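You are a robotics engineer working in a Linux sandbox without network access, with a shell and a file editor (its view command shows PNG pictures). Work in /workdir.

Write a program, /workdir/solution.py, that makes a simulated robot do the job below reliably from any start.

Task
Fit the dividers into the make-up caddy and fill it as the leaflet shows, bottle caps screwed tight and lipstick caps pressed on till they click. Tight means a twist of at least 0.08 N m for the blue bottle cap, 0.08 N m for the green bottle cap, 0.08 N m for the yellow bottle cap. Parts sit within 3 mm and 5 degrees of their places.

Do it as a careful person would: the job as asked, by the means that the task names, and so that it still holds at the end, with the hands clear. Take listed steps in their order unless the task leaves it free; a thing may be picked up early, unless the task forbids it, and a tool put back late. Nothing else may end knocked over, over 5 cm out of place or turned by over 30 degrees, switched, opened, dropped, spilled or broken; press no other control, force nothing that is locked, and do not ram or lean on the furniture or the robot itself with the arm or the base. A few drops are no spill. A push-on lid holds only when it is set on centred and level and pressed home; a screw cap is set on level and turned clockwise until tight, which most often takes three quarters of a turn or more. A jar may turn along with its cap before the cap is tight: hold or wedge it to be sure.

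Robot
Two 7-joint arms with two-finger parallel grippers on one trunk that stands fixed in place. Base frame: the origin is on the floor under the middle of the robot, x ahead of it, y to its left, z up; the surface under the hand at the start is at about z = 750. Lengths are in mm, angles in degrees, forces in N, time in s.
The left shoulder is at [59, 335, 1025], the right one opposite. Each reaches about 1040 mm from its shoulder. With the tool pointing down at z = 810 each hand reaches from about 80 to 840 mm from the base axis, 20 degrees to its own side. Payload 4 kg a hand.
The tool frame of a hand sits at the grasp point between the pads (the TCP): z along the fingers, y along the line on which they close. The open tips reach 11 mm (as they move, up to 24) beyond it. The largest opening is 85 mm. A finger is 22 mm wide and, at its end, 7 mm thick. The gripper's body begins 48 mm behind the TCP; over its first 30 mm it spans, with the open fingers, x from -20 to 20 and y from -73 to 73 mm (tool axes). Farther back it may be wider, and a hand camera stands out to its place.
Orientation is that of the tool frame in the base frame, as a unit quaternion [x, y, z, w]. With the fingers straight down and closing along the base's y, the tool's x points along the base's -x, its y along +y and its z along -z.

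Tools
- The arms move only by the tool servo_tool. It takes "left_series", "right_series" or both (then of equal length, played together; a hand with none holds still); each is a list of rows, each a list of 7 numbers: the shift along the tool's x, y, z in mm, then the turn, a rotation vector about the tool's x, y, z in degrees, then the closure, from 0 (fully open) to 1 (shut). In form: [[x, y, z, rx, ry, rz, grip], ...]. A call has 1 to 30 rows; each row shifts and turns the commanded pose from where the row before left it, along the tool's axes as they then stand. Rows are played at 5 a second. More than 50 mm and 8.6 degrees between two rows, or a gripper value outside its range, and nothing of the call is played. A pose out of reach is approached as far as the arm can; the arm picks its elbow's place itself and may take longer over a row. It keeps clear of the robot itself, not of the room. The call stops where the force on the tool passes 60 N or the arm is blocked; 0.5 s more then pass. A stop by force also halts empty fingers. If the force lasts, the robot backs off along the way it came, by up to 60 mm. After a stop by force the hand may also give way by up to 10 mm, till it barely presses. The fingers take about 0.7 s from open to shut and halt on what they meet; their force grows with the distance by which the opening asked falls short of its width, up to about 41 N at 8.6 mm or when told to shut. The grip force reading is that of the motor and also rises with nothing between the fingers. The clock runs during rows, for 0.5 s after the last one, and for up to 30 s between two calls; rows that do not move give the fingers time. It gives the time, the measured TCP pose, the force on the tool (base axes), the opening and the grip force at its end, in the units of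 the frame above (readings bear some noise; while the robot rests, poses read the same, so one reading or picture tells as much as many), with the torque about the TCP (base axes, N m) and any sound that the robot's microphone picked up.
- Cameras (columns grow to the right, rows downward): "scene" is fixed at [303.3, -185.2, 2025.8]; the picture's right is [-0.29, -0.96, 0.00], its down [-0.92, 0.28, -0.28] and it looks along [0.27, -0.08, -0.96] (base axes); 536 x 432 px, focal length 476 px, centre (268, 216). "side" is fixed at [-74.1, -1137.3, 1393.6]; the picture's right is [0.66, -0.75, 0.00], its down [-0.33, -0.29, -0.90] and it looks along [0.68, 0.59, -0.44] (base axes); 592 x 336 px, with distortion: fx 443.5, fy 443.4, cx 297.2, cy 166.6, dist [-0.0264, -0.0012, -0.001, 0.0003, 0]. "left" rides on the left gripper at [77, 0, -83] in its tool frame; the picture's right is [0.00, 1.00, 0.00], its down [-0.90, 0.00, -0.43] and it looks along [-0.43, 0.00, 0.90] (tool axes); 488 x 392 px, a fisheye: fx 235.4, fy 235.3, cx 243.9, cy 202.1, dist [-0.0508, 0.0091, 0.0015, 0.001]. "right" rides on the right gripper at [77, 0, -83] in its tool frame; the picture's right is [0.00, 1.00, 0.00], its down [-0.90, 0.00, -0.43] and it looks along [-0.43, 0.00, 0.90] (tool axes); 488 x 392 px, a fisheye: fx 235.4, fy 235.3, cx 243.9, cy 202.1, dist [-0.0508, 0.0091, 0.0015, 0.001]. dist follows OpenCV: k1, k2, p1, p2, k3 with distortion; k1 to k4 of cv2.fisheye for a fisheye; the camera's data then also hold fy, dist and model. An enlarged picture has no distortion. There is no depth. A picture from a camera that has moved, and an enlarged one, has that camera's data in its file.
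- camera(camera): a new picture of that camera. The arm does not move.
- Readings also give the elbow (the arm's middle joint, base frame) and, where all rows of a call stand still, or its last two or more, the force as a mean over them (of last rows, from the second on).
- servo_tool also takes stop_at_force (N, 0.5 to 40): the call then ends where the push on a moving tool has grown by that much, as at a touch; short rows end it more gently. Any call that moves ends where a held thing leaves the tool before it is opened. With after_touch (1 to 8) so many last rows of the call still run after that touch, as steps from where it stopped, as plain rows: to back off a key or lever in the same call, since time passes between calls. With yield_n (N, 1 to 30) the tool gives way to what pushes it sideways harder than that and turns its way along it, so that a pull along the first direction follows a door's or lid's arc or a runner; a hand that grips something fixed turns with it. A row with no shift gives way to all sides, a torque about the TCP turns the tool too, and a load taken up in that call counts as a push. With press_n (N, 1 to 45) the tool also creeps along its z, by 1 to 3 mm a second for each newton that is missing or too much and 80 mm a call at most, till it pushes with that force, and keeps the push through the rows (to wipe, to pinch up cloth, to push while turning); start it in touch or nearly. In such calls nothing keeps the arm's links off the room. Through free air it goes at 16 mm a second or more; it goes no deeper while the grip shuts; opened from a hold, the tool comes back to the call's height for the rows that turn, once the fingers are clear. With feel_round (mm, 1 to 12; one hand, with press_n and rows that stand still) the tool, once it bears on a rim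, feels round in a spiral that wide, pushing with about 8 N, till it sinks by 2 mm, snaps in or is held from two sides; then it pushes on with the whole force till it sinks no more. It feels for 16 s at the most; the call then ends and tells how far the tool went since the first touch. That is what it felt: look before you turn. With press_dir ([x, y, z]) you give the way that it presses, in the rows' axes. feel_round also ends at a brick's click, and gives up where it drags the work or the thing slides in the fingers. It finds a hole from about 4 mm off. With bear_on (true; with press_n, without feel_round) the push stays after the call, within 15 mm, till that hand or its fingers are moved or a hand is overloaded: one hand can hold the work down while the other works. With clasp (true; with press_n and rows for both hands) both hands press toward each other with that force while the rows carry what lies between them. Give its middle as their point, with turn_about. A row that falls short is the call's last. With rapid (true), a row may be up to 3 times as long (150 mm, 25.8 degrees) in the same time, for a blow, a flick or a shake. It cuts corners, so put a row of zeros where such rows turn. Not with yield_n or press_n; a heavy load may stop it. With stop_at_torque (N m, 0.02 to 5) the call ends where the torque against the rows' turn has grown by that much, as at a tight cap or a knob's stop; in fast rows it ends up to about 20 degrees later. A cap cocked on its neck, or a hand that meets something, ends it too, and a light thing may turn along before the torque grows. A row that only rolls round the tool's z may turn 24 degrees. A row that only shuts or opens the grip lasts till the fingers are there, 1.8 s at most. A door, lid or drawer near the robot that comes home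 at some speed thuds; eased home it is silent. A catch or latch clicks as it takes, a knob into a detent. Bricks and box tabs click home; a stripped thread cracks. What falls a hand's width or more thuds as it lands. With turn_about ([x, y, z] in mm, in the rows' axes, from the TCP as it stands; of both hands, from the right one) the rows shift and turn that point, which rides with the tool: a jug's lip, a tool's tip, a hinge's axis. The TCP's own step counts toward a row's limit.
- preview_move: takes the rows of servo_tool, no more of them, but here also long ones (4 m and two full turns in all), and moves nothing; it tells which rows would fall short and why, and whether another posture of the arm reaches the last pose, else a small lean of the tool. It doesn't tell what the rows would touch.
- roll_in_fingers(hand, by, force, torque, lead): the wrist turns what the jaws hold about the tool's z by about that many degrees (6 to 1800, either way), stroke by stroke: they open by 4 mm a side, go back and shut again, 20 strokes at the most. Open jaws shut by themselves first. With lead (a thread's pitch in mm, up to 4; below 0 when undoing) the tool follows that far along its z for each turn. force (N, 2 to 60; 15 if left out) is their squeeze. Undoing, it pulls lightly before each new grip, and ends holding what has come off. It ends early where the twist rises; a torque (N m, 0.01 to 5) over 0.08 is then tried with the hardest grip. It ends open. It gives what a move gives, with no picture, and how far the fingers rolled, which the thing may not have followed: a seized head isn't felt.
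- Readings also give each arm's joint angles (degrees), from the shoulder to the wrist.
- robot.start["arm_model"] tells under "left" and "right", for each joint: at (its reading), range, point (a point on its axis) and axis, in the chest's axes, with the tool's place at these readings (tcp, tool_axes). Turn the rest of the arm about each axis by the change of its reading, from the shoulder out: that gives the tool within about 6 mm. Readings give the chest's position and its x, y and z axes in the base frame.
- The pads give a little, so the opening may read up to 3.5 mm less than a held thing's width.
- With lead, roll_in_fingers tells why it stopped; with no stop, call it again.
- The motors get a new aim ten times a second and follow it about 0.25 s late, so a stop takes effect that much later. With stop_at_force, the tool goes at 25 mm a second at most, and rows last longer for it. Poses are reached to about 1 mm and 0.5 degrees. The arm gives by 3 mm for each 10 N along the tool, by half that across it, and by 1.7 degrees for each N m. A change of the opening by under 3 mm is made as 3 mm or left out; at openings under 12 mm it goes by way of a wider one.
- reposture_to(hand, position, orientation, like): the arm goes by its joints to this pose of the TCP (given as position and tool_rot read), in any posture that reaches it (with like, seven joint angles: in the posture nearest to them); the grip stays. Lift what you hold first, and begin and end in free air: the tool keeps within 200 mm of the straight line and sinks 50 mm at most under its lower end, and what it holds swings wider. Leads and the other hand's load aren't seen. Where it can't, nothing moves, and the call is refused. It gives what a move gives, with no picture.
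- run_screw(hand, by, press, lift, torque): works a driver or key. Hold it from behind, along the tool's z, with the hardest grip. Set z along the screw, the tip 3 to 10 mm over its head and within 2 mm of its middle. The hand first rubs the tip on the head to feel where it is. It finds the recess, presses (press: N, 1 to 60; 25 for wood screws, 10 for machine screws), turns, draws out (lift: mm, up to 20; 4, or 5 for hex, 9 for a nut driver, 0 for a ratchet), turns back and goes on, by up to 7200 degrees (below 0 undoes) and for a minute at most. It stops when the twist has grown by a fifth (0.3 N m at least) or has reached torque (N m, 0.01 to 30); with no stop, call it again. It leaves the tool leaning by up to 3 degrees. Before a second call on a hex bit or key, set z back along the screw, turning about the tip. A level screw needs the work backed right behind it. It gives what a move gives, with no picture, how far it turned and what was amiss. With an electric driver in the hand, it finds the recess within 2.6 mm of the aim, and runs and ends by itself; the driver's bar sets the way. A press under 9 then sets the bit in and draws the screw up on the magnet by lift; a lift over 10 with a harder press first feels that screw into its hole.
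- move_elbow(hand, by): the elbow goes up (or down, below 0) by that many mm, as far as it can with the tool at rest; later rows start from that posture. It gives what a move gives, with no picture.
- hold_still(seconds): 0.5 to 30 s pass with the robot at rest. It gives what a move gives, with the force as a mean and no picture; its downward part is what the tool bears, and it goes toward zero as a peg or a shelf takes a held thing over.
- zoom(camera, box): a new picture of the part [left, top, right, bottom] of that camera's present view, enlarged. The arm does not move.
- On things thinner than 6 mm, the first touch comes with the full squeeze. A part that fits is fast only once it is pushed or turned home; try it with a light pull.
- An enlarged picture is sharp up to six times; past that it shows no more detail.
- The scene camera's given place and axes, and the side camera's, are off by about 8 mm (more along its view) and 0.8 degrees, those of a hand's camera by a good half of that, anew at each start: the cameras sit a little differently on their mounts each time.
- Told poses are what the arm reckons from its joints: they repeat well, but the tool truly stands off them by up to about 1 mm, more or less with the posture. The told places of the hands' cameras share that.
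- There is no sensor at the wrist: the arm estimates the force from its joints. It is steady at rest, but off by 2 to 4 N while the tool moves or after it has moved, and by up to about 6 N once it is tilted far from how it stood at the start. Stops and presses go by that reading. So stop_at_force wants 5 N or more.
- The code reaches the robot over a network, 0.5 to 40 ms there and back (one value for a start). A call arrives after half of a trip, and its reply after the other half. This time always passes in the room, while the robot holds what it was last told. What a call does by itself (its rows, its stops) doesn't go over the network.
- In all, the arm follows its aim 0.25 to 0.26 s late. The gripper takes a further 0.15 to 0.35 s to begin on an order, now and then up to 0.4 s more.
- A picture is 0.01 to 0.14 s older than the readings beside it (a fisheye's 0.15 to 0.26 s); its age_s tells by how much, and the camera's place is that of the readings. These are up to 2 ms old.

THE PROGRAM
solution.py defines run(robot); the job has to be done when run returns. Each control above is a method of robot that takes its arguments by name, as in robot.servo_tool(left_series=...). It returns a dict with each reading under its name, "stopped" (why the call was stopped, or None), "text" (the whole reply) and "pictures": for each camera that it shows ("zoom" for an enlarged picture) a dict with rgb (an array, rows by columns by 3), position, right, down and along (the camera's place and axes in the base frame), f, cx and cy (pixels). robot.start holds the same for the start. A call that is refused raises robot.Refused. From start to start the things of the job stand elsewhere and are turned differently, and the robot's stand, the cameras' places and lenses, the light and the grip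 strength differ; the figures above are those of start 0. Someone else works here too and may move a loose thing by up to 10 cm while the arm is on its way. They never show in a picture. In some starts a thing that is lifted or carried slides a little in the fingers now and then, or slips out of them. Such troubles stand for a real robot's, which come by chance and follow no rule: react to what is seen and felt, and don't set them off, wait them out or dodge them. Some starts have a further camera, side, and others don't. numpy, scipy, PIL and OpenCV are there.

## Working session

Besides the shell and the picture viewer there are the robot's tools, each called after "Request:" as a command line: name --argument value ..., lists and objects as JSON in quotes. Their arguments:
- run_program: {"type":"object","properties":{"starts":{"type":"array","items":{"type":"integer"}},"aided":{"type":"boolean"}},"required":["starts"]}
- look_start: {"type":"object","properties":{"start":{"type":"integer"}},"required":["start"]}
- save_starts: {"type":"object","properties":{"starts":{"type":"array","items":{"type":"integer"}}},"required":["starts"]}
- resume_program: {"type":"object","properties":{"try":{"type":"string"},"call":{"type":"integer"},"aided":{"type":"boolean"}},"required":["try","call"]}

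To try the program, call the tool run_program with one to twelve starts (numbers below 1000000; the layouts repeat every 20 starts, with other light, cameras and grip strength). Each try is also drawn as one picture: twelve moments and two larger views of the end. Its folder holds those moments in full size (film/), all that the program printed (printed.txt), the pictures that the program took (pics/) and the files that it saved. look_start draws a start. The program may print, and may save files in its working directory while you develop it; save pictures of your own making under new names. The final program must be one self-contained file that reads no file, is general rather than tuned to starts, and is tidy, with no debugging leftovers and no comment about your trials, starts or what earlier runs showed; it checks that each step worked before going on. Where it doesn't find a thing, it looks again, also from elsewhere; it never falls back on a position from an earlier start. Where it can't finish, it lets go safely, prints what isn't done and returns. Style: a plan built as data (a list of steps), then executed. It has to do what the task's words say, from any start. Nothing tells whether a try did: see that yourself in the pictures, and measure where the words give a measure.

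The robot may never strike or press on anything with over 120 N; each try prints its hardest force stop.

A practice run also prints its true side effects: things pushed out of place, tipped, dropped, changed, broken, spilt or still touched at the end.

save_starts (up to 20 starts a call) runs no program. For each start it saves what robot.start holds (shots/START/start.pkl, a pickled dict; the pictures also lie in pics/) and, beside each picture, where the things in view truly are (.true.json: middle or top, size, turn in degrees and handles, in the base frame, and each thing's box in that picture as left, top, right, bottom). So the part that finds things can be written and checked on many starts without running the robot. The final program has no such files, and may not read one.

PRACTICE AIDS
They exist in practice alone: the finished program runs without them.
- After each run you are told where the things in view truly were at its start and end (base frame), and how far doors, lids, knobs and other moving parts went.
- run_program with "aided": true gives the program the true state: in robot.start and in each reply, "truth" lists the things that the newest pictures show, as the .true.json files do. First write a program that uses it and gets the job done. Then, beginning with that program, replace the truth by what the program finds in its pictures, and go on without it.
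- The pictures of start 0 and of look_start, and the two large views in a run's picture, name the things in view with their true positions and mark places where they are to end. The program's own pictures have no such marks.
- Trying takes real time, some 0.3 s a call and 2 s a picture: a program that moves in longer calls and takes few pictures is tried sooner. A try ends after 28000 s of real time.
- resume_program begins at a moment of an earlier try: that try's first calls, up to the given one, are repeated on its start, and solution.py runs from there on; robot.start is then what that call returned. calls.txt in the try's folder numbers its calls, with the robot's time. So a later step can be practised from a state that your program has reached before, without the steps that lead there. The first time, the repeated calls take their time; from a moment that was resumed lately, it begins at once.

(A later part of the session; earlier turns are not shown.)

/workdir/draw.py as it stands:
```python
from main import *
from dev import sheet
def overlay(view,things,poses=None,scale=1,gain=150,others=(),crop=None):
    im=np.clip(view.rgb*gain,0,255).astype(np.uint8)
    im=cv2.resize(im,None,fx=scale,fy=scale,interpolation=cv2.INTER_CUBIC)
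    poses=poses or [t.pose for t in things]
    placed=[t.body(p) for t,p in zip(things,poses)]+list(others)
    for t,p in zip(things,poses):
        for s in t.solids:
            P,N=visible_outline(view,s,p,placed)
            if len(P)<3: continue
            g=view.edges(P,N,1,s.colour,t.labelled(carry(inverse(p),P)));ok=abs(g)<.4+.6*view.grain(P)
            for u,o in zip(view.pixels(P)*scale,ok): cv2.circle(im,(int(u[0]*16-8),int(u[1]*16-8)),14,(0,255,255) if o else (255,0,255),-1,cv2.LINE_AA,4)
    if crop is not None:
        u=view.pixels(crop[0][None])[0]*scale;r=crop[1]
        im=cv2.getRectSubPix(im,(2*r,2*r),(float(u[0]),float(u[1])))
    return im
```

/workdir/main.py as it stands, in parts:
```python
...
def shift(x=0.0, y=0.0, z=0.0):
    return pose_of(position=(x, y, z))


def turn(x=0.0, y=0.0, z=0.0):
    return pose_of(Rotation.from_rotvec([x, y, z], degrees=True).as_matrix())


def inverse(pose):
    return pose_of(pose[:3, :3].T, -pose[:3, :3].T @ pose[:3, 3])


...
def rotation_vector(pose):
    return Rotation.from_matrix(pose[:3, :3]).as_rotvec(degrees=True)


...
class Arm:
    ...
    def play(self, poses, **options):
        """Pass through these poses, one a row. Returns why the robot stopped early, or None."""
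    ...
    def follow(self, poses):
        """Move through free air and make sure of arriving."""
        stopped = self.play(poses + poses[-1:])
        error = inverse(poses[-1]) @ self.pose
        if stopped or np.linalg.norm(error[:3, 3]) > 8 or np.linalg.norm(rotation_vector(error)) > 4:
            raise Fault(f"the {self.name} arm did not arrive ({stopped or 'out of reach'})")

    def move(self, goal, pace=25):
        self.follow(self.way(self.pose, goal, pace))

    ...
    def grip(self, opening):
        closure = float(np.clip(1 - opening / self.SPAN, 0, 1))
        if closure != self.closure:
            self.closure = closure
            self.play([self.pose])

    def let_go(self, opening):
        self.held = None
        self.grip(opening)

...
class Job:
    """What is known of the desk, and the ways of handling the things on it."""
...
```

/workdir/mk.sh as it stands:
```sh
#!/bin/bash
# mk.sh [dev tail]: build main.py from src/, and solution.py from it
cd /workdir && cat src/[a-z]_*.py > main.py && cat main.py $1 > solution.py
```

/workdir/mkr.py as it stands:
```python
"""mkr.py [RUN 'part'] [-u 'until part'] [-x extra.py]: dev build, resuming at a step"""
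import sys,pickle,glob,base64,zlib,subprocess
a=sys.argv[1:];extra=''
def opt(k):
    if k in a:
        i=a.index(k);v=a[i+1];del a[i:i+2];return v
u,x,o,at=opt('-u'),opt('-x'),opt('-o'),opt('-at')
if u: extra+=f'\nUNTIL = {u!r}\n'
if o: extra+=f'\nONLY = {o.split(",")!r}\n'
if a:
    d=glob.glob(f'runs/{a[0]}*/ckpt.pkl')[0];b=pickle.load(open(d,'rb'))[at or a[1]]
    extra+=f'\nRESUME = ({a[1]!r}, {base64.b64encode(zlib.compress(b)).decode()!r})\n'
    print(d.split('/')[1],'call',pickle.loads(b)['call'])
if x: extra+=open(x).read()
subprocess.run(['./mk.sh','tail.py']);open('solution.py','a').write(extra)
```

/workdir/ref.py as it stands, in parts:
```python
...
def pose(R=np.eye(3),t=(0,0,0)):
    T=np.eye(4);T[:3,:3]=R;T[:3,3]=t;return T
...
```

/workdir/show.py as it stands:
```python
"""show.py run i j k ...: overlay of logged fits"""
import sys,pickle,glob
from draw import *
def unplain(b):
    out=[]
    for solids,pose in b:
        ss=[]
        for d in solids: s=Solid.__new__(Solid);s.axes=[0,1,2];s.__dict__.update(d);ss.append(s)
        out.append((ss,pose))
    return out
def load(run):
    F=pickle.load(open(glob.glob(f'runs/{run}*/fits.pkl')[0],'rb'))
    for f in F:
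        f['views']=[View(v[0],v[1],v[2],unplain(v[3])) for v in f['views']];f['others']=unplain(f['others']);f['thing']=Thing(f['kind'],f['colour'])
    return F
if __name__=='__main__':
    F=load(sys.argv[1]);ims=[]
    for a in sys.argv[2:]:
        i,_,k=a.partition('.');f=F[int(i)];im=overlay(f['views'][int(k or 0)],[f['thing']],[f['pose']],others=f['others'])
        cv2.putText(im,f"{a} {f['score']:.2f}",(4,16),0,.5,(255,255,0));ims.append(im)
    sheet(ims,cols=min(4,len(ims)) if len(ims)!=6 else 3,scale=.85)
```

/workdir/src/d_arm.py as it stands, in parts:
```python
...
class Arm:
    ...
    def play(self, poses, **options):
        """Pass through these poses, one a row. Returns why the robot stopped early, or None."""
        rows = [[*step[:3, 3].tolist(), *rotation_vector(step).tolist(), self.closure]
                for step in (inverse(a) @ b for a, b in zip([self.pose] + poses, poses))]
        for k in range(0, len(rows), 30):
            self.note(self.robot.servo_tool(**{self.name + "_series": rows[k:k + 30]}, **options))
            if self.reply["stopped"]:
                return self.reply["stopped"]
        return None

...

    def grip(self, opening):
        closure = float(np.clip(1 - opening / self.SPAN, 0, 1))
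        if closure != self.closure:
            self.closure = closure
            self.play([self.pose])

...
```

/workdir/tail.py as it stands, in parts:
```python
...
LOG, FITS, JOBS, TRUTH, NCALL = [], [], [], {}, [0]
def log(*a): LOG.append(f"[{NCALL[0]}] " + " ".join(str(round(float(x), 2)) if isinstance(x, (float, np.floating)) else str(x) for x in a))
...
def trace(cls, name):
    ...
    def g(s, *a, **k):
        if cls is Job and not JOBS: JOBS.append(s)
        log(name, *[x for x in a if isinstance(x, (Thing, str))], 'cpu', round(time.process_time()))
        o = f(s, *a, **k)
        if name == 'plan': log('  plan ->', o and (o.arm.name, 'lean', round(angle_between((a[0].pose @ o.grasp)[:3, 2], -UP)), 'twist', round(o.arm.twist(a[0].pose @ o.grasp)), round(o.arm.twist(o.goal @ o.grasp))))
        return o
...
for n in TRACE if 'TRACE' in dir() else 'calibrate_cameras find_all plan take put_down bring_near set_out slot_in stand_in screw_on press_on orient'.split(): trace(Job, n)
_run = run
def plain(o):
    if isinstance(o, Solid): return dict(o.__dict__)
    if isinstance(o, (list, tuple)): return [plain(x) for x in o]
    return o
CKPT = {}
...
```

```bash
cd /workdir && sed -n '/yellow bottle cpu/,$p' runs/016_start0/log.txt | cut -c1-420 | tail -48
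```

```text
[195]    r 5  t 298.9 [694.5 -87.7 845.6] F [-1.6 -0.4  0.5] Mz 0.05 w 32.7 32.8 j7 -26.4 
[196]    r 18  t 303.0 [348.4 -10.  913. ] F [-0.8  0.4 -1.1] Mz 0.16 w 32.7 32.1 j7 18.2 
[198] fit 7 cream caddy views 1 score 0.93 moved [0.  0.1 0. ] [ 0.  0. -0.] at [365.2   0.5 769.7] err [0.2 0.5 0.7] tilt 0
[199]    r 7  t 306.1 [348.   45.8 869.7] F [-2.6 -0.4  0.4] Mz 0.09 w 32.7 32.3 j7 12.2 
[201] fit 8 yellow bottle views 1 score 0.95 moved [0.4 0.  0.7] [ 0.2 -0.7  0. ] at [348.2  45.8 840.5] err [ 0.2  0.8 -0.5] tilt 1
[202] fit 9 cream caddy views 2 score 0.94 moved [-0.   0.2 -0. ] [ 0.  0. -0.] at [365.2   0.7 769.7] err [0.2 0.7 0.7] tilt 0
[203]    r 2  t 308.2 [348.3  43.7 867. ] F [-1.   0.7  0.7] Mz 0.22 w 32.7 32.0 j7 12.5 
[204]    r 8 {'stop_at_force': 10} t 310.4 [347.8  44.3 830.8] F [-0.5  0.   0.3] Mz 0.09 w 32.7 33.0 j7 10.3 
[205]    r 7 {'stop_at_force': 6} t 312.7 [348.2  44.3 823.5] F [-0.1 -0.6  2.2] Mz 0.09 w 32.7 32.5 j7 10.0 stopped in row 7 (right hand): touch
[206]    r 1  t 313.9 [348.2  44.2 823.5] F [-0.1 -0.7  1.7] Mz 0.09 w 44.9 0.1 j7 10.0 
[207]    r 5  t 315.4 [348.2  44.4 870.2] F [-1.   1.1  1.5] Mz 0.17 w 44.9 0.0 j7 12.9 
[211]    r 3  t 317.6 [407.9   4.  870.4] F [-1.9  0.   1.7] Mz 0.03 w 44.9 0.0 j7 21.9 
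[213] fit 10 cream caddy views 3 score 0.91 moved [-0.1 -0.3 -0.1] [-0. -0. -0.] at [365.    0.4 769.5] err [0.  0.4 0.5] tilt 0
[213] fit 11 yellow bottle views 2 score 0.9 moved [-0.   0.4 -0.4] [1.3 0.1 0.3] at [348.1  44.8 794.7] err [0.1 0.8 0.7] tilt 0
[213] plan blue bottle cap cpu 2
[213]   plan -> ('right', 'lean', 0, 'twist', 42, 90)
[213] take blue bottle cap cpu 2
[214]    r 1  t 320.3 [407.9   3.9 870.4] F [-1.8  0.   1.8] Mz 0.03 w 38.0 0.1 j7 21.8 
[215]    r 15  t 323.9 [ 709.2 -156.1  809. ] F [-0.8 -0.4  2.3] Mz 0.15 w 38.0 0.0 j7 31.4 
[217] fit 12 blue bottle cap views 1 score 0.98 moved [-0.3  0.7 -0.1] [0.1 0.1 0. ] at [ 709.4 -155.   765.9] err [ 0.4  0.  -0.1] tilt 0
[218]    r 2  t 325.9 [ 709.6 -155.2  808.4] F [-2.1 -0.2  1.6] Mz 0.08 w 38.0 0.0 j7 31.8 
[219]    r 5 {'stop_at_force': 10} t 327.4 [ 709.7 -155.1  784.8] F [-2.   0.1  0.4] Mz 0.21 w 38.0 0.1 j7 31.1 
[220]    r 1  t 328.6 [ 709.7 -155.2  784.7] F [-2.   0.2  0.5] Mz 0.21 w 25.1 36.4 j7 31.1 
[221]    r 5  t 330.1 [ 709.3 -154.9  810.4] F [-1.5 -0.2 -0.1] Mz -0.07 w 25.1 36.4 j7 30.9 
[222]    r 18  t 334.2 [386.5 -84.1 876.7] F [-0.7 -0.1 -0.2] Mz 0.08 w 25.1 36.0 j7 65.1 
[224] fit 13 blue bottle views 1 score 1.0 moved [0.6 0.9 0. ] [ 0.  -0.   0.1] at [348.5 -42.7 795.1] err [0.5 0.3 1.1] tilt 0
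[225]    r 5  t 336.9 [348.8 -42.5 872.5] F [-2.6  0.6  1.5] Mz 0.26 w 25.1 35.7 j7 55.9 
[227] fit 14 blue bottle cap views 1 score 0.79 moved [-1.6 -0.1  1.4] [ 0.  -0.7 -0. ] at [350.  -43.7 852.3] err [ 1.  -0.7 -1.7] tilt 0
[228] fit 15 blue bottle views 2 score 0.95 moved [-0.   0.3 -0. ] [-0.   0.  -0.2] at [348.5 -42.4 795. ] err [0.5 0.6 1. ] tilt 0
[229]    r 2  t 339.0 [347.3 -41.3 869.5] F [-1.4 -0.4  0.4] Mz 0.15 w 25.1 36.6 j7 56.0 
[229] goal [347.6 -41.3 851.8] [-1.8 -0.1 30.2]
[230]    r 14 {'stop_at_force': 6} t 342.5 [347.5 -41.3 853.2] F [-1.7 -0.8  2.2] Mz 0.15 w 25.1 36.9 j7 55.0 stopped in row 14 (right hand): touch
[233]    r 3 {'press_n': 8, 'stop_at_torque': 0.15} t 344.9 [347.5 -40.7 852.9] F [-2.1  0.4  7. ] Mz 0.19 w 25.1 36.3 j7 31.1 
[233] truth [('cream make-up caddy', [365.0, 0.0, 769.0], None, {'yaw': 90.0, 'tilt': 0, 'foot_top_z': [750.0, 788.0]}), ('blue lotion bottle', [347.0, -41.0, 794.0], None, {'yaw': 179.0, 'tilt': 0, 'foot_top_z': [758.0, 831.0]}), ('blue bottle cap', [347.0, -41.0, 834.0], None, {'yaw': 27.0, 'tilt': 0, 'foot_top_z': [824.0, 844.0]})]
[234]    r 3 {'press_n': 8, 'stop_at_torque': 0.15} t 346.2 [348.  -40.7 852.8] F [-1.7 -0.5  7.1] Mz 0.07 w 25.1 36.8 j7 7.6 
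[234] truth [('cream make-up caddy', [365.0, 0.0, 769.0], None, {'yaw': 90.0, 'tilt': 0, 'foot_top_z': [750.0, 788.0]}), ('blue lotion bottle', [347.0, -41.0, 794.0], None, {'yaw': 179.0, 'tilt': 0, 'foot_top_z': [758.0, 831.0]}), ('blue bottle cap', [348.0, -41.0, 834.0], None, {'yaw': -3.0, 'tilt': 0, 'foot_top_z': [824.0, 844.0]})]
[235]    r 3 {'press_n': 8, 'stop_at_torque': 0.15} t 347.5 [348.1 -40.5 852.6] F [-1.8  0.  10.2] Mz 0.04 w 25.1 36.0 j7 -16.5 
[235] truth [('cream make-up caddy', [365.0, 0.0, 769.0], None, {'yaw': 90.0, 'tilt': 0, 'foot_top_z': [750.0, 788.0]}), ('blue lotion bottle', [347.0, -41.0, 794.0], None, {'yaw': 178.0, 'tilt': 0, 'foot_top_z': [758.0, 831.0]}), ('blue bottle cap', [348.0, -41.0, 834.0], None, {'yaw': -33.0, 'tilt': 0, 'foot_top_z': [824.0, 844.0]})]
[236]    r 3 {'press_n': 8, 'stop_at_torque': 0.15} t 348.8 [348.3 -40.5 852.4] F [-1.4  0.1  9. ] Mz 0.14 w 25.1 36.5 j7 -40.2 
[236] truth [('cream make-up caddy', [365.0, 0.0, 769.0], None, {'yaw': 90.0, 'tilt': 0, 'foot_top_z': [750.0, 788.0]}), ('blue lotion bottle', [347.0, -40.0, 794.0], None, {'yaw': 177.0, 'tilt': 0, 'foot_top_z': [758.0, 831.0]}), ('blue bottle cap', [348.0, -41.0, 834.0], None, {'yaw': -63.0, 'tilt': 0, 'foot_top_z': [824.0, 844.0]})]
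[237]    r 3 {'press_n': 8, 'stop_at_torque': 0.15} t 350.1 [348.2 -40.6 852.1] F [-2.2  0.3  7.6] Mz 0.26 w 25.1 36.6 j7 -64.1 
[237] truth [('cream make-up caddy', [365.0, 0.0, 769.0], None, {'yaw': 90.0, 'tilt': 0, 'foot_top_z': [750.0, 788.0]}), ('blue lotion bottle', [347.0, -41.0, 794.0], None, {'yaw': 177.0, 'tilt': 0, 'foot_top_z': [758.0, 831.0]}), ('blue bottle cap', [347.0, -41.0, 834.0], None, {'yaw': -93.0, 'tilt': 0, 'foot_top_z': [823.0, 844.0]})]
[238]    r 3 {'press_n': 8, 'stop_at_torque': 0.15} t 351.4 [348.1 -40.6 851.9] F [ 0.3 -1.2  5.4] Mz 0.1 w 25.1 35.9 j7 -88.0 
[238] truth [('cream make-up caddy', [365.0, 0.0, 769.0], None, {'yaw': 90.0, 'tilt': 0, 'foot_top_z': [750.0, 788.0]}), ('blue lotion bottle', [347.0, -40.0, 794.0], None, {'yaw': 177.0, 'tilt': 0, 'foot_top_z': [758.0, 831.0]}), ('blue bottle cap', [347.0, -40.0, 833.0], None, {'yaw': -122.0, 'tilt': 0, 'foot_top_z': [823.0, 843.0]})]
[239]    r 3 {'press_n': 8, 'stop_at_torque': 0.15} t 353.2 [348.2 -40.6 851.7] F [-1.7 -2.1  9.1] Mz 0.09 w 25.1 36.3 j7 -112.2 
[239] truth [('cream make-up caddy', [365.0, 0.0, 769.0], None, {'yaw': 90.0, 'tilt': 0, 'foot_top_z': [750.0, 788.0]}), ('blue lotion bottle', [347.0, -40.0, 794.0], None, {'yaw': 177.0, 'tilt': 0, 'foot_top_z': [758.0, 831.0]}), ('blue bottle cap', [347.0, -40.0, 833.0], None, {'yaw': -153.0, 'tilt': 0, 'foot_top_z': [823.0, 843.0]})]
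[240]    r 3 {'press_n': 8, 'stop_at_torque': 0.15} t 354.6 [348.2 -40.5 851.8] F [-1.3 -1.2  1. ] Mz 0.14 w 25.1 35.8 j7 -127.6 stopped in row 3 (right hand): the torque grew by the amount asked; the commanded pose is now the measured one
[240] truth [('cream make-up caddy', [365.0, 0.0, 769.0], None, {'yaw': 90.0, 'tilt': 0, 'foot_top_z': [750.0, 788.0]}), ('blue lotion bottle', [347.0, -40.0, 795.0], None, {'yaw': 179.0, 'tilt': 1, 'foot_top_z': [758.0, 831.0]}), ('blue bottle cap', [348.0, -40.0, 833.0], None, {'yaw': -171.0, 'tilt': 1, 'foot_top_z': [823.0, 843.0]})]
```

```bash
cd /workdir && cat > x1.py <<'E'

def tr(*keys): log('truth', [(t['name'][:4] + t['name'][-4:], t['centre'], t['yaw'], t['tilt']) for t in TRUTH['now'] if any(k in t['name'] for k in keys)])
def screw_on(self, cap, bottle, place):
    arm = self.arms[1]; hold = arm.hold
    arm.let_go(36); p = arm.pose.copy()
    arm.move(shift(z=22) @ p)
    arm.follow([shift(z=22) @ p @ turn(z=-20 * i) for i in range(1, 15)])
    arm.move(shift(z=-22) @ arm.pose, 8)
    arm.grip(17)
    for k in range(26):
        st = arm.play([arm.pose @ turn(z=5 * i) for i in (1, 2, 2, 2)], press_n=12)
        tr('blue lot', 'blue bottle cap', 'caddy')
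    arm.grip(36)
    raise SystemExit
Job.screw_on = screw_on
E
python3 mkr.py 016 'blue bottle cap' -at end -x x1.py; python3 show.py 016 12 13 14 15.0
```

```text
016_start0 call 242
```

Request:
resume_program --try "016_start0" --call 242 --aided true

```text
start 0: the program ran to its end; ended at 402 s after 32 calls; force stops 0; side effects: none; picture: runs/017_start0/film.png
truly, at the start (base frame, mm): cream make-up caddy middle [613.0, -8.0, 775.0], turned 97.0 degrees; long pink divider middle [756.0, 247.0, 780.0], turned -93.0 degrees; short pink divider middle [754.0, 199.0, 780.0], turned -93.0 degrees; short pink divider middle [752.0, 151.0, 780.0], turned -93.0 degrees; red lipstick middle [545.0, 282.0, 791.0], turned -18.0 degrees; orange lipstick middle [620.0, 112.0, 791.0], turned -112.0 degrees; purple lipstick middle [780.0, -51.0, 791.0], turned -65.0 degrees; blue lotion bottle middle [786.0, -302.0, 792.0], turned 108.0 degrees; green lotion bottle middle [547.0, -312.0, 792.0], turned -108.0 degrees; yellow lotion bottle middle [694.0, -87.0, 792.0], turned -90.0 degrees; red lipstick cap middle [693.0, -371.0, 773.0], turned 135.0 degrees; orange lipstick cap middle [647.0, -211.0, 773.0], turned -115.0 degrees; purple lipstick cap middle [559.0, -380.0, 773.0], turned 82.0 degrees; blue bottle cap middle [709.0, -155.0, 766.0], turned -21.0 degrees; green bottle cap middle [584.0, 189.0, 766.0], turned -168.0 degrees; yellow bottle cap middle [753.0, -211.0, 766.0], turned 115.0 degrees
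truly, at the end (base frame, mm): cream make-up caddy middle [365.0, 1.0, 769.0], turned 90.0 degrees; long pink divider middle [370.0, 1.0, 776.0], turned -180.0 degrees; short pink divider middle [365.0, 23.0, 776.0], turned 90.0 degrees; short pink divider middle [366.0, -21.0, 776.0], turned 90.0 degrees; red lipstick middle [545.0, 282.0, 791.0], turned -18.0 degrees; orange lipstick middle [620.0, 112.0, 791.0], turned -112.0 degrees; purple lipstick middle [780.0, -51.0, 791.0], turned -65.0 degrees; blue lotion bottle middle [349.0, -40.0, 794.0], turned 178.0 degrees; green lotion bottle middle [349.0, 0.0, 794.0], turned 0.0 degrees; yellow lotion bottle middle [348.0, 45.0, 794.0], turned 0.0 degrees; red lipstick cap middle [693.0, -371.0, 773.0], turned 135.0 degrees; orange lipstick cap middle [647.0, -211.0, 773.0], turned -115.0 degrees; purple lipstick cap middle [559.0, -380.0, 773.0], turned 82.0 degrees; blue bottle cap middle [349.0, -40.0, 832.0], turned -71.0 degrees; green bottle cap middle [584.0, 189.0, 766.0], turned -168.0 degrees; yellow bottle cap middle [753.0, -211.0, 766.0], turned 115.0 degrees
```

View /workdir/v/m.png

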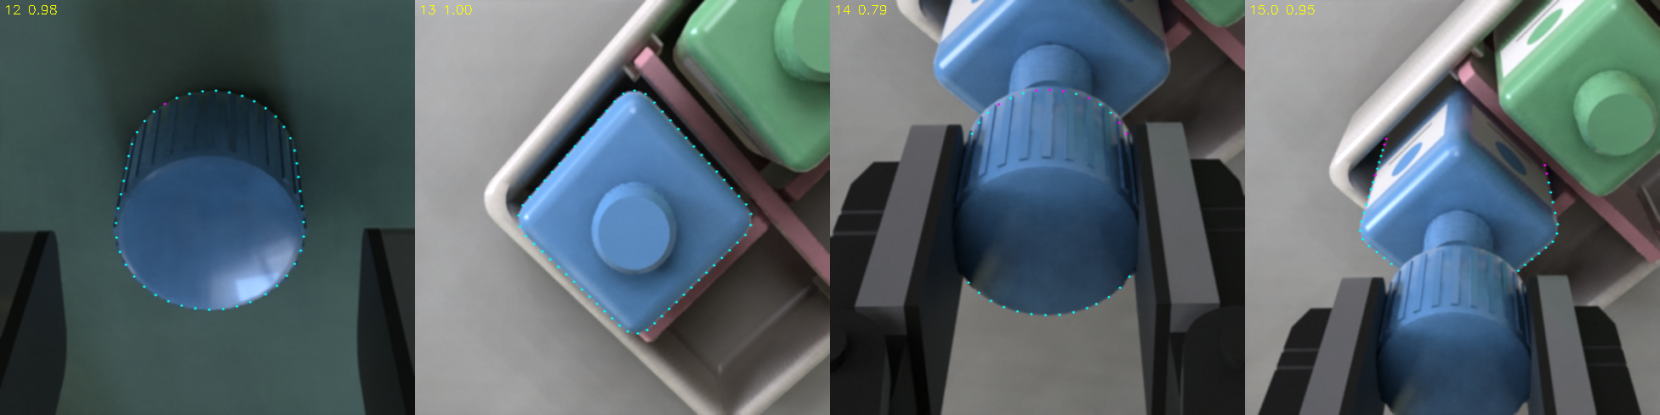

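```bash
cd /workdir && python3 - <<'E'
import re
L=open('runs/017_start0/log.txt').read().split('\n')
for l in L:
    if 'truth' in l: print('      ',re.sub(r"[\[\]()',]|\.0|blue|crea",'',l.split('truth')[1]))
    else: print(re.sub(r"\{.*\}",'',l)[:160],end='' if 'press' in l else '\n')
E
```

```text
[243]    r 1  t 356.8 [348.3 -40.7 851.9] F [-1.  -1.1  0.4] Mz 0.14 w 36.3 0.1 j7 -127.6 
[244]    r 2  t 357.7 [348.3 -40.6 874. ] F [-1.1 -1.7  0.7] Mz 0.07 w 36.3 0.0 j7 -128.5 
[245]    r 15  t 362.4 [348.3 -41.1 872.8] F [-0.9 -0.7  1.1] Mz 0.05 w 36.3 0.1 j7 86.8 
[246]    r 4  t 363.8 [348.3 -40.3 851.5] F [-0.7 -0.6  0.1] Mz 0.24 w 36.3 0.1 j7 85.2 
[247]    r 1  t 365.6 [348.2 -40.3 851.5] F [-0.6 -0.6  0. ] Mz 0.24 w 26.1 40.4 j7 85.2 
[248]    r 4  t 366.9 [348.2 -40.1 851.3] F [-1.7 -2.3 12.1] Mz 0.13 w 26.1 40.0 j7 76.5         addy 365 0 769 90 0 ttle 347 -40 794 178 0  cap 347 -40 833 179 0
[249]    r 4  t 368.3 [348.1 -40.2 851.3] F [-2.2 -3.6 12.8] Mz 0.14 w 26.1 39.9 j7 67.3         addy 365 0 769 90 0 ttle 347 -40 794 178 0  cap 347 -40 833 168 0
[250]    r 4  t 369.6 [348.1 -40.3 851.2] F [-2.3 -3.  10.2] Mz 0.2 w 26.1 39.9 j7 58.7         addy 365 0 769 90 0 ttle 347 -40 794 178 0  cap 347 -40 833 158 0
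[251]    r 4  t 370.9 [348.3 -40.3 851.1] F [-1.9 -3.1 12.9] Mz 0.17 w 26.1 40.2 j7 50.4         addy 365 0 769 90 0 ttle 347 -40 794 178 0  cap 347 -40 833 148 0
[252]    r 4  t 372.3 [348.4 -40.4 851.1] F [-2.  -1.2 13.2] Mz 0.17 w 26.1 40.9 j7 42.2         addy 365 0 769 90 0 ttle 347 -40 794 178 0  cap 348 -40 833 139 0
[253]    r 4  t 373.6 [348.4 -40.3 851. ] F [-2.1 -2.  13. ] Mz 0.14 w 26.1 40.0 j7 33.7         addy 365 0 769 90 0 ttle 347 -40 794 179 0  cap 348 -40 833 128 0
[254]    r 4  t 374.9 [348.3 -40.3 850.8] F [-3.  -1.9 12.9] Mz 0.26 w 26.1 40.1 j7 25.4         addy 365 0 769 90 0 ttle 348 -40 794 179 0  cap 348 -40 833 119 0
[255]    r 4  t 376.3 [348.3 -40.4 850.8] F [-3.1 -1.  12.5] Mz 0.22 w 26.1 40.5 j7 17.2         addy 365 0 769 90 0 ttle 348 -40 794 179 0  cap 348 -40 833 108 0
[256]    r 4  t 377.6 [348.3 -40.2 850.7] F [-2.6 -3.  13.2] Mz 0.08 w 26.1 40.5 j7 9.2         addy 365 0 769 90 0 ttle 348 -40 794 179 0  cap 348 -40 833 99 0
[257]    r 4  t 378.9 [348.6 -40.2 850.7] F [-2.7 -0.9 12.5] Mz 0.07 w 26.1 40.3 j7 1.4         addy 365 0 769 90 0 ttle 348 -40 794 179 0  cap 348 -40 832 89 0
[258]    r 4  t 380.2 [348.7 -40.4 850.6] F [-2.4 -0.7 12.6] Mz 0.13 w 26.1 40.4 j7 -6.7         addy 365 0 769 90 0 ttle 348 -40 794 179 0  cap 349 -40 832 78 0
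[259]    r 4  t 381.6 [348.7 -40.4 850.5] F [-2.9  0.9 11.3] Mz 0.13 w 26.1 40.5 j7 -14.5         addy 365 1 769 90 0 ttle 348 -40 794 179 0  cap 349 -40 832 69 0
[260]    r 4  t 382.9 [348.8 -40.3 850.5] F [-2.2 -0.4 11.5] Mz 0.1 w 26.1 39.9 j7 -22.3         addy 365 1 769 90 0 ttle 349 -40 794 179 0  cap 349 -40 832 59 1
[261]    r 4  t 384.2 [348.8 -40.3 850.5] F [-1.6 -1.  11.4] Mz 0.17 w 26.1 40.3 j7 -29.8         addy 365 1 769 90 0 ttle 349 -40 794 179 0  cap 349 -40 832 49 0
[262]    r 4  t 385.6 [348.7 -40.  850.4] F [-2.6 -0.7 12.4] Mz 0.14 w 26.1 39.7 j7 -38.2         addy 365 1 769 90 0 ttle 349 -40 794 179 0  cap 349 -40 832 38 0
[263]    r 4  t 386.9 [348.5 -40.1 850.3] F [-1.2 -1.5 11.2] Mz 0.21 w 26.1 40.3 j7 -46.0         addy 365 1 769 90 0 ttle 349 -40 794 179 0  cap 349 -40 832 29 0
[264]    r 4  t 388.2 [348.9 -40.2 850.2] F [-2.1 -2.  11.6] Mz 0.08 w 26.1 40.2 j7 -53.5         addy 365 1 769 90 0 ttle 349 -40 794 179 0  cap 349 -40 832 19 1
[265]    r 4  t 389.6 [348.9 -39.9 850.2] F [-2.2  0.3 11.4] Mz 0.1 w 26.1 39.9 j7 -61.2         addy 365 1 769 90 0 ttle 349 -40 794 179 0  cap 349 -40 832 9 0
[266]    r 4  t 390.9 [348.8 -39.9 850.1] F [-1.9 -0.2 10.6] Mz -0.02 w 26.1 40.2 j7 -68.7         addy 365 1 769 90 0 ttle 349 -40 794 179 0  cap 349 -40 832 -1 0
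[267]    r 4  t 392.2 [349.1 -39.8 850. ] F [-4.1 -1.  12.1] Mz 0.07 w 26.1 40.4 j7 -76.6         addy 365 1 769 90 0 ttle 349 -40 794 179 0  cap 350 -40 832 -11 0
[268]    r 4  t 393.6 [349.1 -39.8 849.8] F [-2.1 -0.8 12.6] Mz 0.21 w 26.1 40.1 j7 -84.2         addy 365 1 769 90 0 ttle 349 -40 794 179 0  cap 349 -40 832 -21 0
[269]    r 4  t 394.9 [348.9 -39.6 849.8] F [-0.5 -1.3 11.6] Mz 0.13 w 26.1 40.5 j7 -92.5         addy 365 1 769 90 0 ttle 349 -40 794 179 0  cap 349 -40 832 -31 0
[270]    r 4  t 396.2 [349.2 -39.6 849.7] F [-1.2  1.  12.9] Mz 0.19 w 26.1 40.2 j7 -99.7         addy 365 1 769 90 0 ttle 349 -40 794 179 0  cap 349 -40 832 -41 0
[271]    r 4  t 397.6 [349.2 -39.5 849.6] F [-2.3 -0.3 12.2] Mz 0.11 w 26.1 40.5 j7 -107.6         addy 365 1 769 90 0 ttle 349 -40 794 178 0  cap 349 -40 832 -51 0
[272]    r 4  t 398.9 [349.5 -39.4 849.6] F [-0.7 -0.9 10.5] Mz 0.16 w 26.1 39.7 j7 -115.4         addy 365 1 769 90 0 ttle 349 -40 794 178 0  cap 349 -40 832 -61 0
[273]    r 4  t 400.2 [349.4 -39.5 849.5] F [-0.8  1.4 11.9] Mz 0.13 w 26.1 40.1 j7 -123.4         addy 365 1 769 90 0 ttle 349 -40 794 178 0  cap 349 -40 832 -71 0
[274]    r 1  t 401.8 [349.4 -39.9 849.6] F [-1.2  0.2  2.6] Mz 0.1 w 36.0 0.1 j7 -123.5 
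```

```bash
cd /workdir && sed -i 's/arm.let_go(36); p/p/; s/range(26)/range(22)/' x1.py && python3 mkr.py 017 'blue bottle cap' -at end -x x1.py; cat > lg.py <<'E'
import re,sys,glob
L=open(glob.glob(f'runs/{sys.argv[1]}*/log.txt')[0]).read().split('\n')
for l in L:
    if 'truth' in l: print('  ',re.sub(r"[\[\]()',]|\.0|blue|crea",'',l.split('truth')[1]))
    else: print(re.sub(r"\{.*\}| t [\d.]+ ",'',l)[:int(sys.argv[2]) if len(sys.argv)>2 else 200],end='' if 'press' in l else '\n')
E
```

```text
Traceback (most recent call last):
  File "/workdir/mkr.py", line 11, in <module>
    d=glob.glob(f'runs/{a[0]}*/ckpt.pkl')[0];b=pickle.load(open(d,'rb'))[at or a[1]]
                                               ~~~~~~~~~~~~~~~~~~~~~~~~~^^^^^^^^^^^^
KeyError: 'end'
```

Request:
resume_program --try "017_start0" --call 274 --aided true

```text
start 0: the program ran to its end; ended at 404 s after 3 calls; force stops 0; side effects: none; picture: runs/018_start0/film.png
truly, at the start (base frame, mm): cream make-up caddy middle [613.0, -8.0, 775.0], turned 97.0 degrees; long pink divider middle [756.0, 247.0, 780.0], turned -93.0 degrees; short pink divider middle [754.0, 199.0, 780.0], turned -93.0 degrees; short pink divider middle [752.0, 151.0, 780.0], turned -93.0 degrees; red lipstick middle [545.0, 282.0, 791.0], turned -18.0 degrees; orange lipstick middle [620.0, 112.0, 791.0], turned -112.0 degrees; purple lipstick middle [780.0, -51.0, 791.0], turned -65.0 degrees; blue lotion bottle middle [786.0, -302.0, 792.0], turned 108.0 degrees; green lotion bottle middle [547.0, -312.0, 792.0], turned -108.0 degrees; yellow lotion bottle middle [694.0, -87.0, 792.0], turned -90.0 degrees; red lipstick cap middle [693.0, -371.0, 773.0], turned 135.0 degrees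; orange lipstick cap middle [647.0, -211.0, 773.0], turned -115.0 degrees; purple lipstick cap middle [559.0, -380.0, 773.0], turned 82.0 degrees; blue bottle cap middle [709.0, -155.0, 766.0], turned -21.0 degrees; green bottle cap middle [584.0, 189.0, 766.0], turned -168.0 degrees; yellow bottle cap middle [753.0, -211.0, 766.0], turned 115.0 degrees
truly, at the end (base frame, mm): cream make-up caddy middle [365.0, 1.0, 769.0], turned 90.0 degrees; long pink divider middle [370.0, 1.0, 776.0], turned -180.0 degrees; short pink divider middle [365.0, 23.0, 776.0], turned 90.0 degrees; short pink divider middle [366.0, -21.0, 776.0], turned 90.0 degrees; red lipstick middle [545.0, 282.0, 791.0], turned -18.0 degrees; orange lipstick middle [620.0, 112.0, 791.0], turned -112.0 degrees; purple lipstick middle [780.0, -51.0, 791.0], turned -65.0 degrees; blue lotion bottle middle [349.0, -40.0, 794.0], turned 178.0 degrees; green lotion bottle middle [349.0, 0.0, 794.0], turned 0.0 degrees; yellow lotion bottle middle [348.0, 45.0, 794.0], turned 0.0 degrees; red lipstick cap middle [693.0, -371.0, 773.0], turned 135.0 degrees; orange lipstick cap middle [647.0, -211.0, 773.0], turned -115.0 degrees; purple lipstick cap middle [559.0, -380.0, 773.0], turned 82.0 degrees; blue bottle cap middle [349.0, -40.0, 832.0], turned -71.0 degrees; green bottle cap middle [584.0, 189.0, 766.0], turned -168.0 degrees; yellow bottle cap middle [753.0, -211.0, 766.0], turned 115.0 degrees
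^^^^^^^^^^^^^^^^^^^^^^^^^^^^^^^^^^^^^^^^^^^^^^^^^^^
  File "solution.py", line 715, in follow
    stopped = self.play(poses + poses[-1:])
  File "solution.py", line 693, in play
    self.note(self.robot.servo_tool(**{self.name + "_series": rows[k:k + 30]}, **options))
              ~~~~~~~~~~~~~~~~~~~~~^^^^^^^^^^^^^^^^^^^^^^^^^^^^^^^^^^^^^^^^^^^^^^^^^^^^^^
  File "solution.py", line 1158, in call
    o = getattr(s.r, name)(**kw); NCALL[0] += 1
    return self._answer()
           ~~~~~~~~~~~~^^
Refused: row 1 steps farther than a row can; nothing moved
```

```bash
cd /workdir && python3 lg.py 018
```

```text
[243]    r 1 [349.7 -39.8 849.5] F [-1.1  0.2  2.7] Mz 0.1 w 36.0 0.1 j7 -123.5 
[244]    r 2 [348.7 -41.1 866.6] F [-2.1 -1.   1.5] Mz 0.09 w 36.0 0.0 j7 -122.9 
[244] Traceback (most recent call last):
  File "solution.py", line 1237, in run
    try: _run(spy)
         ~~~~^^^^^
  File "solution.py", line 1145, in run
    getattr(job, step.action)(job.things[step.part], job.things.get(step.base), step.place)
    ~~~~~~~~~~~~~~~~~~~~~~~~~^^^^^^^^^^^^^^^^^^^^^^^^^^^^^^^^^^^^^^^^^^^^^^^^^^^^^^^^^^^^^^
  File "solution.py", line 1254, in screw_on
    arm.follow([shift(z=22) @ p @ turn(z=-20 * i) for i in range(1, 15)])
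    ~~~~~~~~~~^^^^^^^^^^^^^^^^^^^^^^^^^^^^^^^^^^^^^^^^^^^^^^^^^^^^^^^^^^^
  File "solution.py", line 715, in follow
    stopped = self.play(poses + poses[-1:])
  File "solution.py", line 693, in play
    self.note(self.robot.servo_tool(**, **options))
              ~~~~~~~~~~~~~~~~~~~~~^^^^^^^^^^^^^^^^^^^^^^^^^^^^^^^^^^^^^^^^^^^^^^^^^^^^^^
  File "solution.py", line 1158, in call
    o = getattr(s.r, name)(**kw); NCALL[0] += 1
    return self._answer()
           ~~~~~~~~~~~~^^
Refused: row 1 steps farther than a row can; nothing moved
```

```bash
cd /workdir && python3 - <<'E'
p='src/d_arm.py';s=open(p).read()
s=s.replace('''        rows = [[*step[:3, 3].tolist(), *rotation_vector(step).tolist(), self.closure]
                for step in (inverse(a) @ b for a, b in zip([self.pose] + poses, poses))]
        for k in''','''        return self.steps([inverse(a) @ b for a, b in zip([self.pose] + poses, poses)], **options)

    def steps(self, steps, **options):
        """Make these steps in the tool's own frame."""
        rows = [[*step[:3, 3].tolist(), *rotation_vector(step).tolist(), self.closure] for step in steps]
        for k in''')
s=s.replace('''    def grip(self, opening):''','''    def roll(self, angle, pace, **options):
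        """Turn about the tool's z, clockwise for a hand that points down."""
        count = max(int(np.ceil(abs(angle) / pace)), 1)
        return self.steps([turn(z=angle / count)] * count + [np.eye(4)], **options)

    def grip(self, opening):''')
open(p,'w').write(s)
p='tail.py';s=open(p).read()
s=s.replace("        if cls is Job and not JOBS: JOBS.append(s)\n","")
s=s.replace("_run = run\n","_run = run\n_ji = Job.__init__\ndef ji(s, robot): _ji(s, robot); JOBS.append(s)\nJob.__init__ = ji\n"
 "def tr(*keys): log('truth', [(t['name'][:4] + t['name'][-4:], t['centre'], t['yaw'], t['tilt']) for t in TRUTH['now'] if any(k in t['name'] for k in keys)])\n")
open(p,'w').write(s)
E
cat > x1.py <<'E'

def screw_on(self, cap, bottle, place):
    arm = self.arms[1]; arm.held = None; arm.closure = 1 - 36 / 85.2
    p = arm.pose.copy()
    arm.move(shift(z=22) @ p, 8)
    arm.roll(-280, 20)
    arm.move(p @ turn(z=-280), 8)
    arm.grip(17)
    for k in range(22):
        arm.steps([turn(z=5)] * 2 + [np.eye(4)] * 2, press_n=12)
        tr('blue lot', 'blue bottle cap', 'caddy')
    arm.grip(36)
    raise SystemExit
Job.screw_on = screw_on
E
python3 mkr.py 016 'blue bottle cap' -at end -x x1.py && python3 -c "import solution"
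```

```text
016_start0 call 242
```

Request:
resume_program --try "017_start0" --call 274 --aided true

```text
start 0: the program ran to its end; ended at 442 s after 27 calls; force stops 0; side effects: none; picture: runs/019_start0/film.png
truly, at the start (base frame, mm): cream make-up caddy middle [613.0, -8.0, 775.0], turned 97.0 degrees; long pink divider middle [756.0, 247.0, 780.0], turned -93.0 degrees; short pink divider middle [754.0, 199.0, 780.0], turned -93.0 degrees; short pink divider middle [752.0, 151.0, 780.0], turned -93.0 degrees; red lipstick middle [545.0, 282.0, 791.0], turned -18.0 degrees; orange lipstick middle [620.0, 112.0, 791.0], turned -112.0 degrees; purple lipstick middle [780.0, -51.0, 791.0], turned -65.0 degrees; blue lotion bottle middle [786.0, -302.0, 792.0], turned 108.0 degrees; green lotion bottle middle [547.0, -312.0, 792.0], turned -108.0 degrees; yellow lotion bottle middle [694.0, -87.0, 792.0], turned -90.0 degrees; red lipstick cap middle [693.0, -371.0, 773.0], turned 135.0 degrees; orange lipstick cap middle [647.0, -211.0, 773.0], turned -115.0 degrees; purple lipstick cap middle [559.0, -380.0, 773.0], turned 82.0 degrees; blue bottle cap middle [709.0, -155.0, 766.0], turned -21.0 degrees; green bottle cap middle [584.0, 189.0, 766.0], turned -168.0 degrees; yellow bottle cap middle [753.0, -211.0, 766.0], turned 115.0 degrees
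truly, at the end (base frame, mm): cream make-up caddy middle [365.0, 1.0, 769.0], turned 90.0 degrees; long pink divider middle [370.0, 1.0, 776.0], turned -180.0 degrees; short pink divider middle [365.0, 23.0, 776.0], turned 90.0 degrees; short pink divider middle [366.0, -21.0, 776.0], turned 90.0 degrees; red lipstick middle [545.0, 282.0, 791.0], turned -18.0 degrees; orange lipstick middle [620.0, 112.0, 791.0], turned -112.0 degrees; purple lipstick middle [780.0, -51.0, 791.0], turned -65.0 degrees; blue lotion bottle middle [350.0, -39.0, 794.0], turned 178.0 degrees; green lotion bottle middle [349.0, 0.0, 794.0], turned 0.0 degrees; yellow lotion bottle middle [348.0, 45.0, 794.0], turned 0.0 degrees; red lipstick cap middle [693.0, -371.0, 773.0], turned 135.0 degrees; orange lipstick cap middle [647.0, -211.0, 773.0], turned -115.0 degrees; purple lipstick cap middle [559.0, -380.0, 773.0], turned 82.0 degrees; blue bottle cap middle [350.0, -39.0, 830.0], turned 68.0 degrees; green bottle cap middle [584.0, 189.0, 766.0], turned -168.0 degrees; yellow bottle cap middle [753.0, -211.0, 766.0], turned 115.0 degrees
```

```bash
cd /workdir && python3 lg.py 019
```

```text
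[243]    r 4 [348.3 -40.5 866.1] F [-1.7 -0.4  1.1] Mz 0.06 w 36.0 0.1 j7 -122.8 
[244]    r 15 [348.6 -40.8 866. ] F [-1.5 -0.3 -1. ] Mz 0.03 w 36.0 0.0 j7 102.8 
[245]    r 4 [349.3 -39.8 849.4] F [-1.1  0.9  0.8] Mz 0.21 w 36.0 0.0 j7 101.3 
[246]    r 1 [349.3 -39.8 849.6] F [-0.6  1.3  0.5] Mz 0.22 w 25.7 39.6 j7 101.3 
[247]    r 4 [349.6 -39.8 849.3] F [-0.6 -0.9  9.8] Mz 0.32 w 25.7 40.5 j7 92.4     addy 365 1 769 90 0 ttle 349 -40 794 178 0  cap 350 -40 832 -81 0
[248]    r 4 [349.7 -39.7 849.2] F [-2.6 -1.7 11.3] Mz 0.29 w 25.7 40.2 j7 83.2     addy 365 1 769 90 0 ttle 350 -40 794 178 0  cap 350 -40 831 -91 0
[249]    r 4 [349.8 -39.7 849.1] F [-0.7 -2.8 11.5] Mz 0.23 w 25.7 40.4 j7 74.3     addy 365 1 769 90 0 ttle 350 -40 794 178 0  cap 350 -40 831 -101 0
[250]    r 4 [350.2 -39.6 849.2] F [-2.6 -2.7 11.8] Mz 0.21 w 25.7 40.5 j7 65.6     addy 365 1 769 90 0 ttle 350 -40 794 178 0  cap 350 -39 831 -111 0
[251]    r 4 [350.3 -39.5 849.1] F [-2.5 -2.7 11.1] Mz 0.09 w 25.7 40.2 j7 57.0     addy 365 1 769 90 0 ttle 350 -39 794 179 0  cap 350 -39 831 -121 0
[252]    r 4 [350.  -39.5 849. ] F [-1.2 -1.4 11.7] Mz 0.09 w 25.7 40.0 j7 47.9     addy 365 1 769 90 0 ttle 350 -39 794 179 0  cap 350 -39 831 -132 0
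[253]    r 4 [350.2 -39.4 848.9] F [-1.7 -2.6 10.9] Mz 0.21 w 25.7 40.5 j7 39.8     addy 365 1 769 90 0 ttle 350 -39 794 179 0  cap 350 -39 831 -141 0
[254]    r 4 [350.2 -39.5 848.9] F [-1.  -1.6 12.6] Mz 0.16 w 25.7 39.6 j7 31.5     addy 365 1 769 90 0 ttle 350 -39 794 179 0  cap 350 -39 831 -151 0
[255]    r 4 [350.5 -39.4 848.8] F [-2.5 -1.2 13.2] Mz 0.02 w 25.7 40.2 j7 23.3     addy 365 1 769 90 0 ttle 350 -39 794 179 0  cap 350 -39 831 -162 0
[256]    r 4 [350.1 -39.4 848.8] F [-1.5 -1.2 10.3] Mz 0.18 w 25.7 40.2 j7 14.8     addy 365 1 769 90 0 ttle 350 -39 794 179 0  cap 350 -39 831 -171 0
[257]    r 4 [350.3 -39.3 848.7] F [-1.2 -2.2 13.2] Mz 0.23 w 25.7 40.2 j7 6.6     addy 365 1 769 90 0 ttle 350 -39 794 179 0  cap 350 -39 831 178 0
[258]    r 4 [350.2 -39.3 848.6] F [-1.4 -2.2 11.9] Mz 0.15 w 25.7 40.8 j7 -1.4     addy 365 1 769 90 0 ttle 350 -39 794 179 0  cap 350 -39 831 168 0
[259]    r 4 [350.3 -39.2 848.6] F [-3.4 -1.8 11.8] Mz 0.08 w 25.7 40.2 j7 -9.3     addy 365 1 769 90 0 ttle 350 -39 794 179 0  cap 350 -39 831 158 0
[260]    r 4 [350.  -39.3 848.5] F [-0.9 -2.3 11.8] Mz 0.17 w 25.7 40.5 j7 -17.7     addy 365 1 769 90 0 ttle 350 -39 794 179 0  cap 350 -39 831 148 0
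[261]    r 4 [350.1 -39.3 848.4] F [-0.6  0.  11.4] Mz 0.13 w 25.7 40.2 j7 -25.4     addy 365 1 769 90 0 ttle 350 -39 794 179 0  cap 350 -39 831 138 0
[262]    r 4 [350.1 -39.2 848.3] F [-0.7 -1.  10.8] Mz 0.17 w 25.7 39.8 j7 -33.3     addy 365 1 769 90 0 ttle 350 -39 794 179 0  cap 350 -39 831 128 0
[263]    r 4 [350.1 -39.2 848.2] F [-1.9 -1.  13.5] Mz 0.11 w 25.7 39.3 j7 -41.0     addy 365 1 769 90 0 ttle 350 -39 794 179 0  cap 350 -39 831 118 0
[264]    r 4 [350.4 -39.4 848.2] F [-2.  -0.1 11.3] Mz 0.14 w 25.7 40.1 j7 -48.5     addy 365 1 769 90 0 ttle 350 -39 794 179 0  cap 350 -39 831 108 0
[265]    r 4 [350.5 -39.3 848.1] F [-2.  -0.6 11.9] Mz 0.12 w 25.7 40.1 j7 -56.3     addy 365 1 769 90 0 ttle 350 -39 794 179 0  cap 350 -39 831 98 0
[266]    r 4 [350.7 -39.4 848. ] F [-1.3  0.  10.4] Mz 0.14 w 25.7 39.8 j7 -64.1     addy 365 1 769 90 0 ttle 350 -39 794 179 0  cap 351 -39 830 88 0
[267]    r 4 [350.7 -39.4 848. ] F [-2.  -2.1 11.7] Mz 0.06 w 25.7 40.0 j7 -71.8     addy 365 1 769 90 0 ttle 350 -39 794 179 0  cap 351 -39 830 78 0
[268]    r 4 [350.7 -39.3 847.9] F [-1.  -1.7 12.8] Mz 0.16 w 25.7 39.8 j7 -79.5     addy 365 1 769 90 0 ttle 350 -39 794 178 0  cap 350 -39 830 68 0
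[269]    r 1 [350.5 -39.4 848. ] F [-0.8  0.4  0.3] Mz 0.17 w 35.6 0.0 j7 -79.5 
```

```bash
cd /workdir && sed -i 's/range(22)/range(14)/; s/-280/-200/g' x1.py && python3 mkr.py 019 'blue bottle cap' -at end -x x1.py && python3 -c "import solution"; tail -1 runs/019_start0/calls.txt
```

```text
019_start0 call 269
301 441.9 s servo_tool
```

Request:
resume_program --try "019_start0" --call 301 --aided true

```text
start 0: the program ran to its end; ended at 470 s after 19 calls; force stops 0; side effects: none; picture: runs/020_start0/film.png
truly, at the start (base frame, mm): cream make-up caddy middle [613.0, -8.0, 775.0], turned 97.0 degrees; long pink divider middle [756.0, 247.0, 780.0], turned -93.0 degrees; short pink divider middle [754.0, 199.0, 780.0], turned -93.0 degrees; short pink divider middle [752.0, 151.0, 780.0], turned -93.0 degrees; red lipstick middle [545.0, 282.0, 791.0], turned -18.0 degrees; orange lipstick middle [620.0, 112.0, 791.0], turned -112.0 degrees; purple lipstick middle [780.0, -51.0, 791.0], turned -65.0 degrees; blue lotion bottle middle [786.0, -302.0, 792.0], turned 108.0 degrees; green lotion bottle middle [547.0, -312.0, 792.0], turned -108.0 degrees; yellow lotion bottle middle [694.0, -87.0, 792.0], turned -90.0 degrees; red lipstick cap middle [693.0, -371.0, 773.0], turned 135.0 degrees; orange lipstick cap middle [647.0, -211.0, 773.0], turned -115.0 degrees; purple lipstick cap middle [559.0, -380.0, 773.0], turned 82.0 degrees; blue bottle cap middle [709.0, -155.0, 766.0], turned -21.0 degrees; green bottle cap middle [584.0, 189.0, 766.0], turned -168.0 degrees; yellow bottle cap middle [753.0, -211.0, 766.0], turned 115.0 degrees
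truly, at the end (base frame, mm): cream make-up caddy middle [374.0, 2.0, 769.0], turned 82.0 degrees; long pink divider middle [379.0, 1.0, 776.0], turned 172.0 degrees; short pink divider middle [377.0, 24.0, 776.0], turned 82.0 degrees; short pink divider middle [371.0, -19.0, 776.0], turned 82.0 degrees; red lipstick middle [545.0, 282.0, 791.0], turned -18.0 degrees; orange lipstick middle [620.0, 112.0, 791.0], turned -112.0 degrees; purple lipstick middle [780.0, -51.0, 791.0], turned -65.0 degrees; blue lotion bottle middle [351.0, -39.0, 794.0], turned 156.0 degrees; green lotion bottle middle [357.0, 4.0, 794.0], turned -8.0 degrees; yellow lotion bottle middle [363.0, 48.0, 794.0], turned -8.0 degrees; red lipstick cap middle [693.0, -371.0, 773.0], turned 135.0 degrees; orange lipstick cap middle [647.0, -211.0, 773.0], turned -115.0 degrees; purple lipstick cap middle [559.0, -380.0, 773.0], turned 82.0 degrees; blue bottle cap middle [351.0, -39.0, 830.0], turned 33.0 degrees; green bottle cap middle [584.0, 189.0, 766.0], turned -168.0 degrees; yellow bottle cap middle [753.0, -211.0, 766.0], turned 115.0 degrees
```

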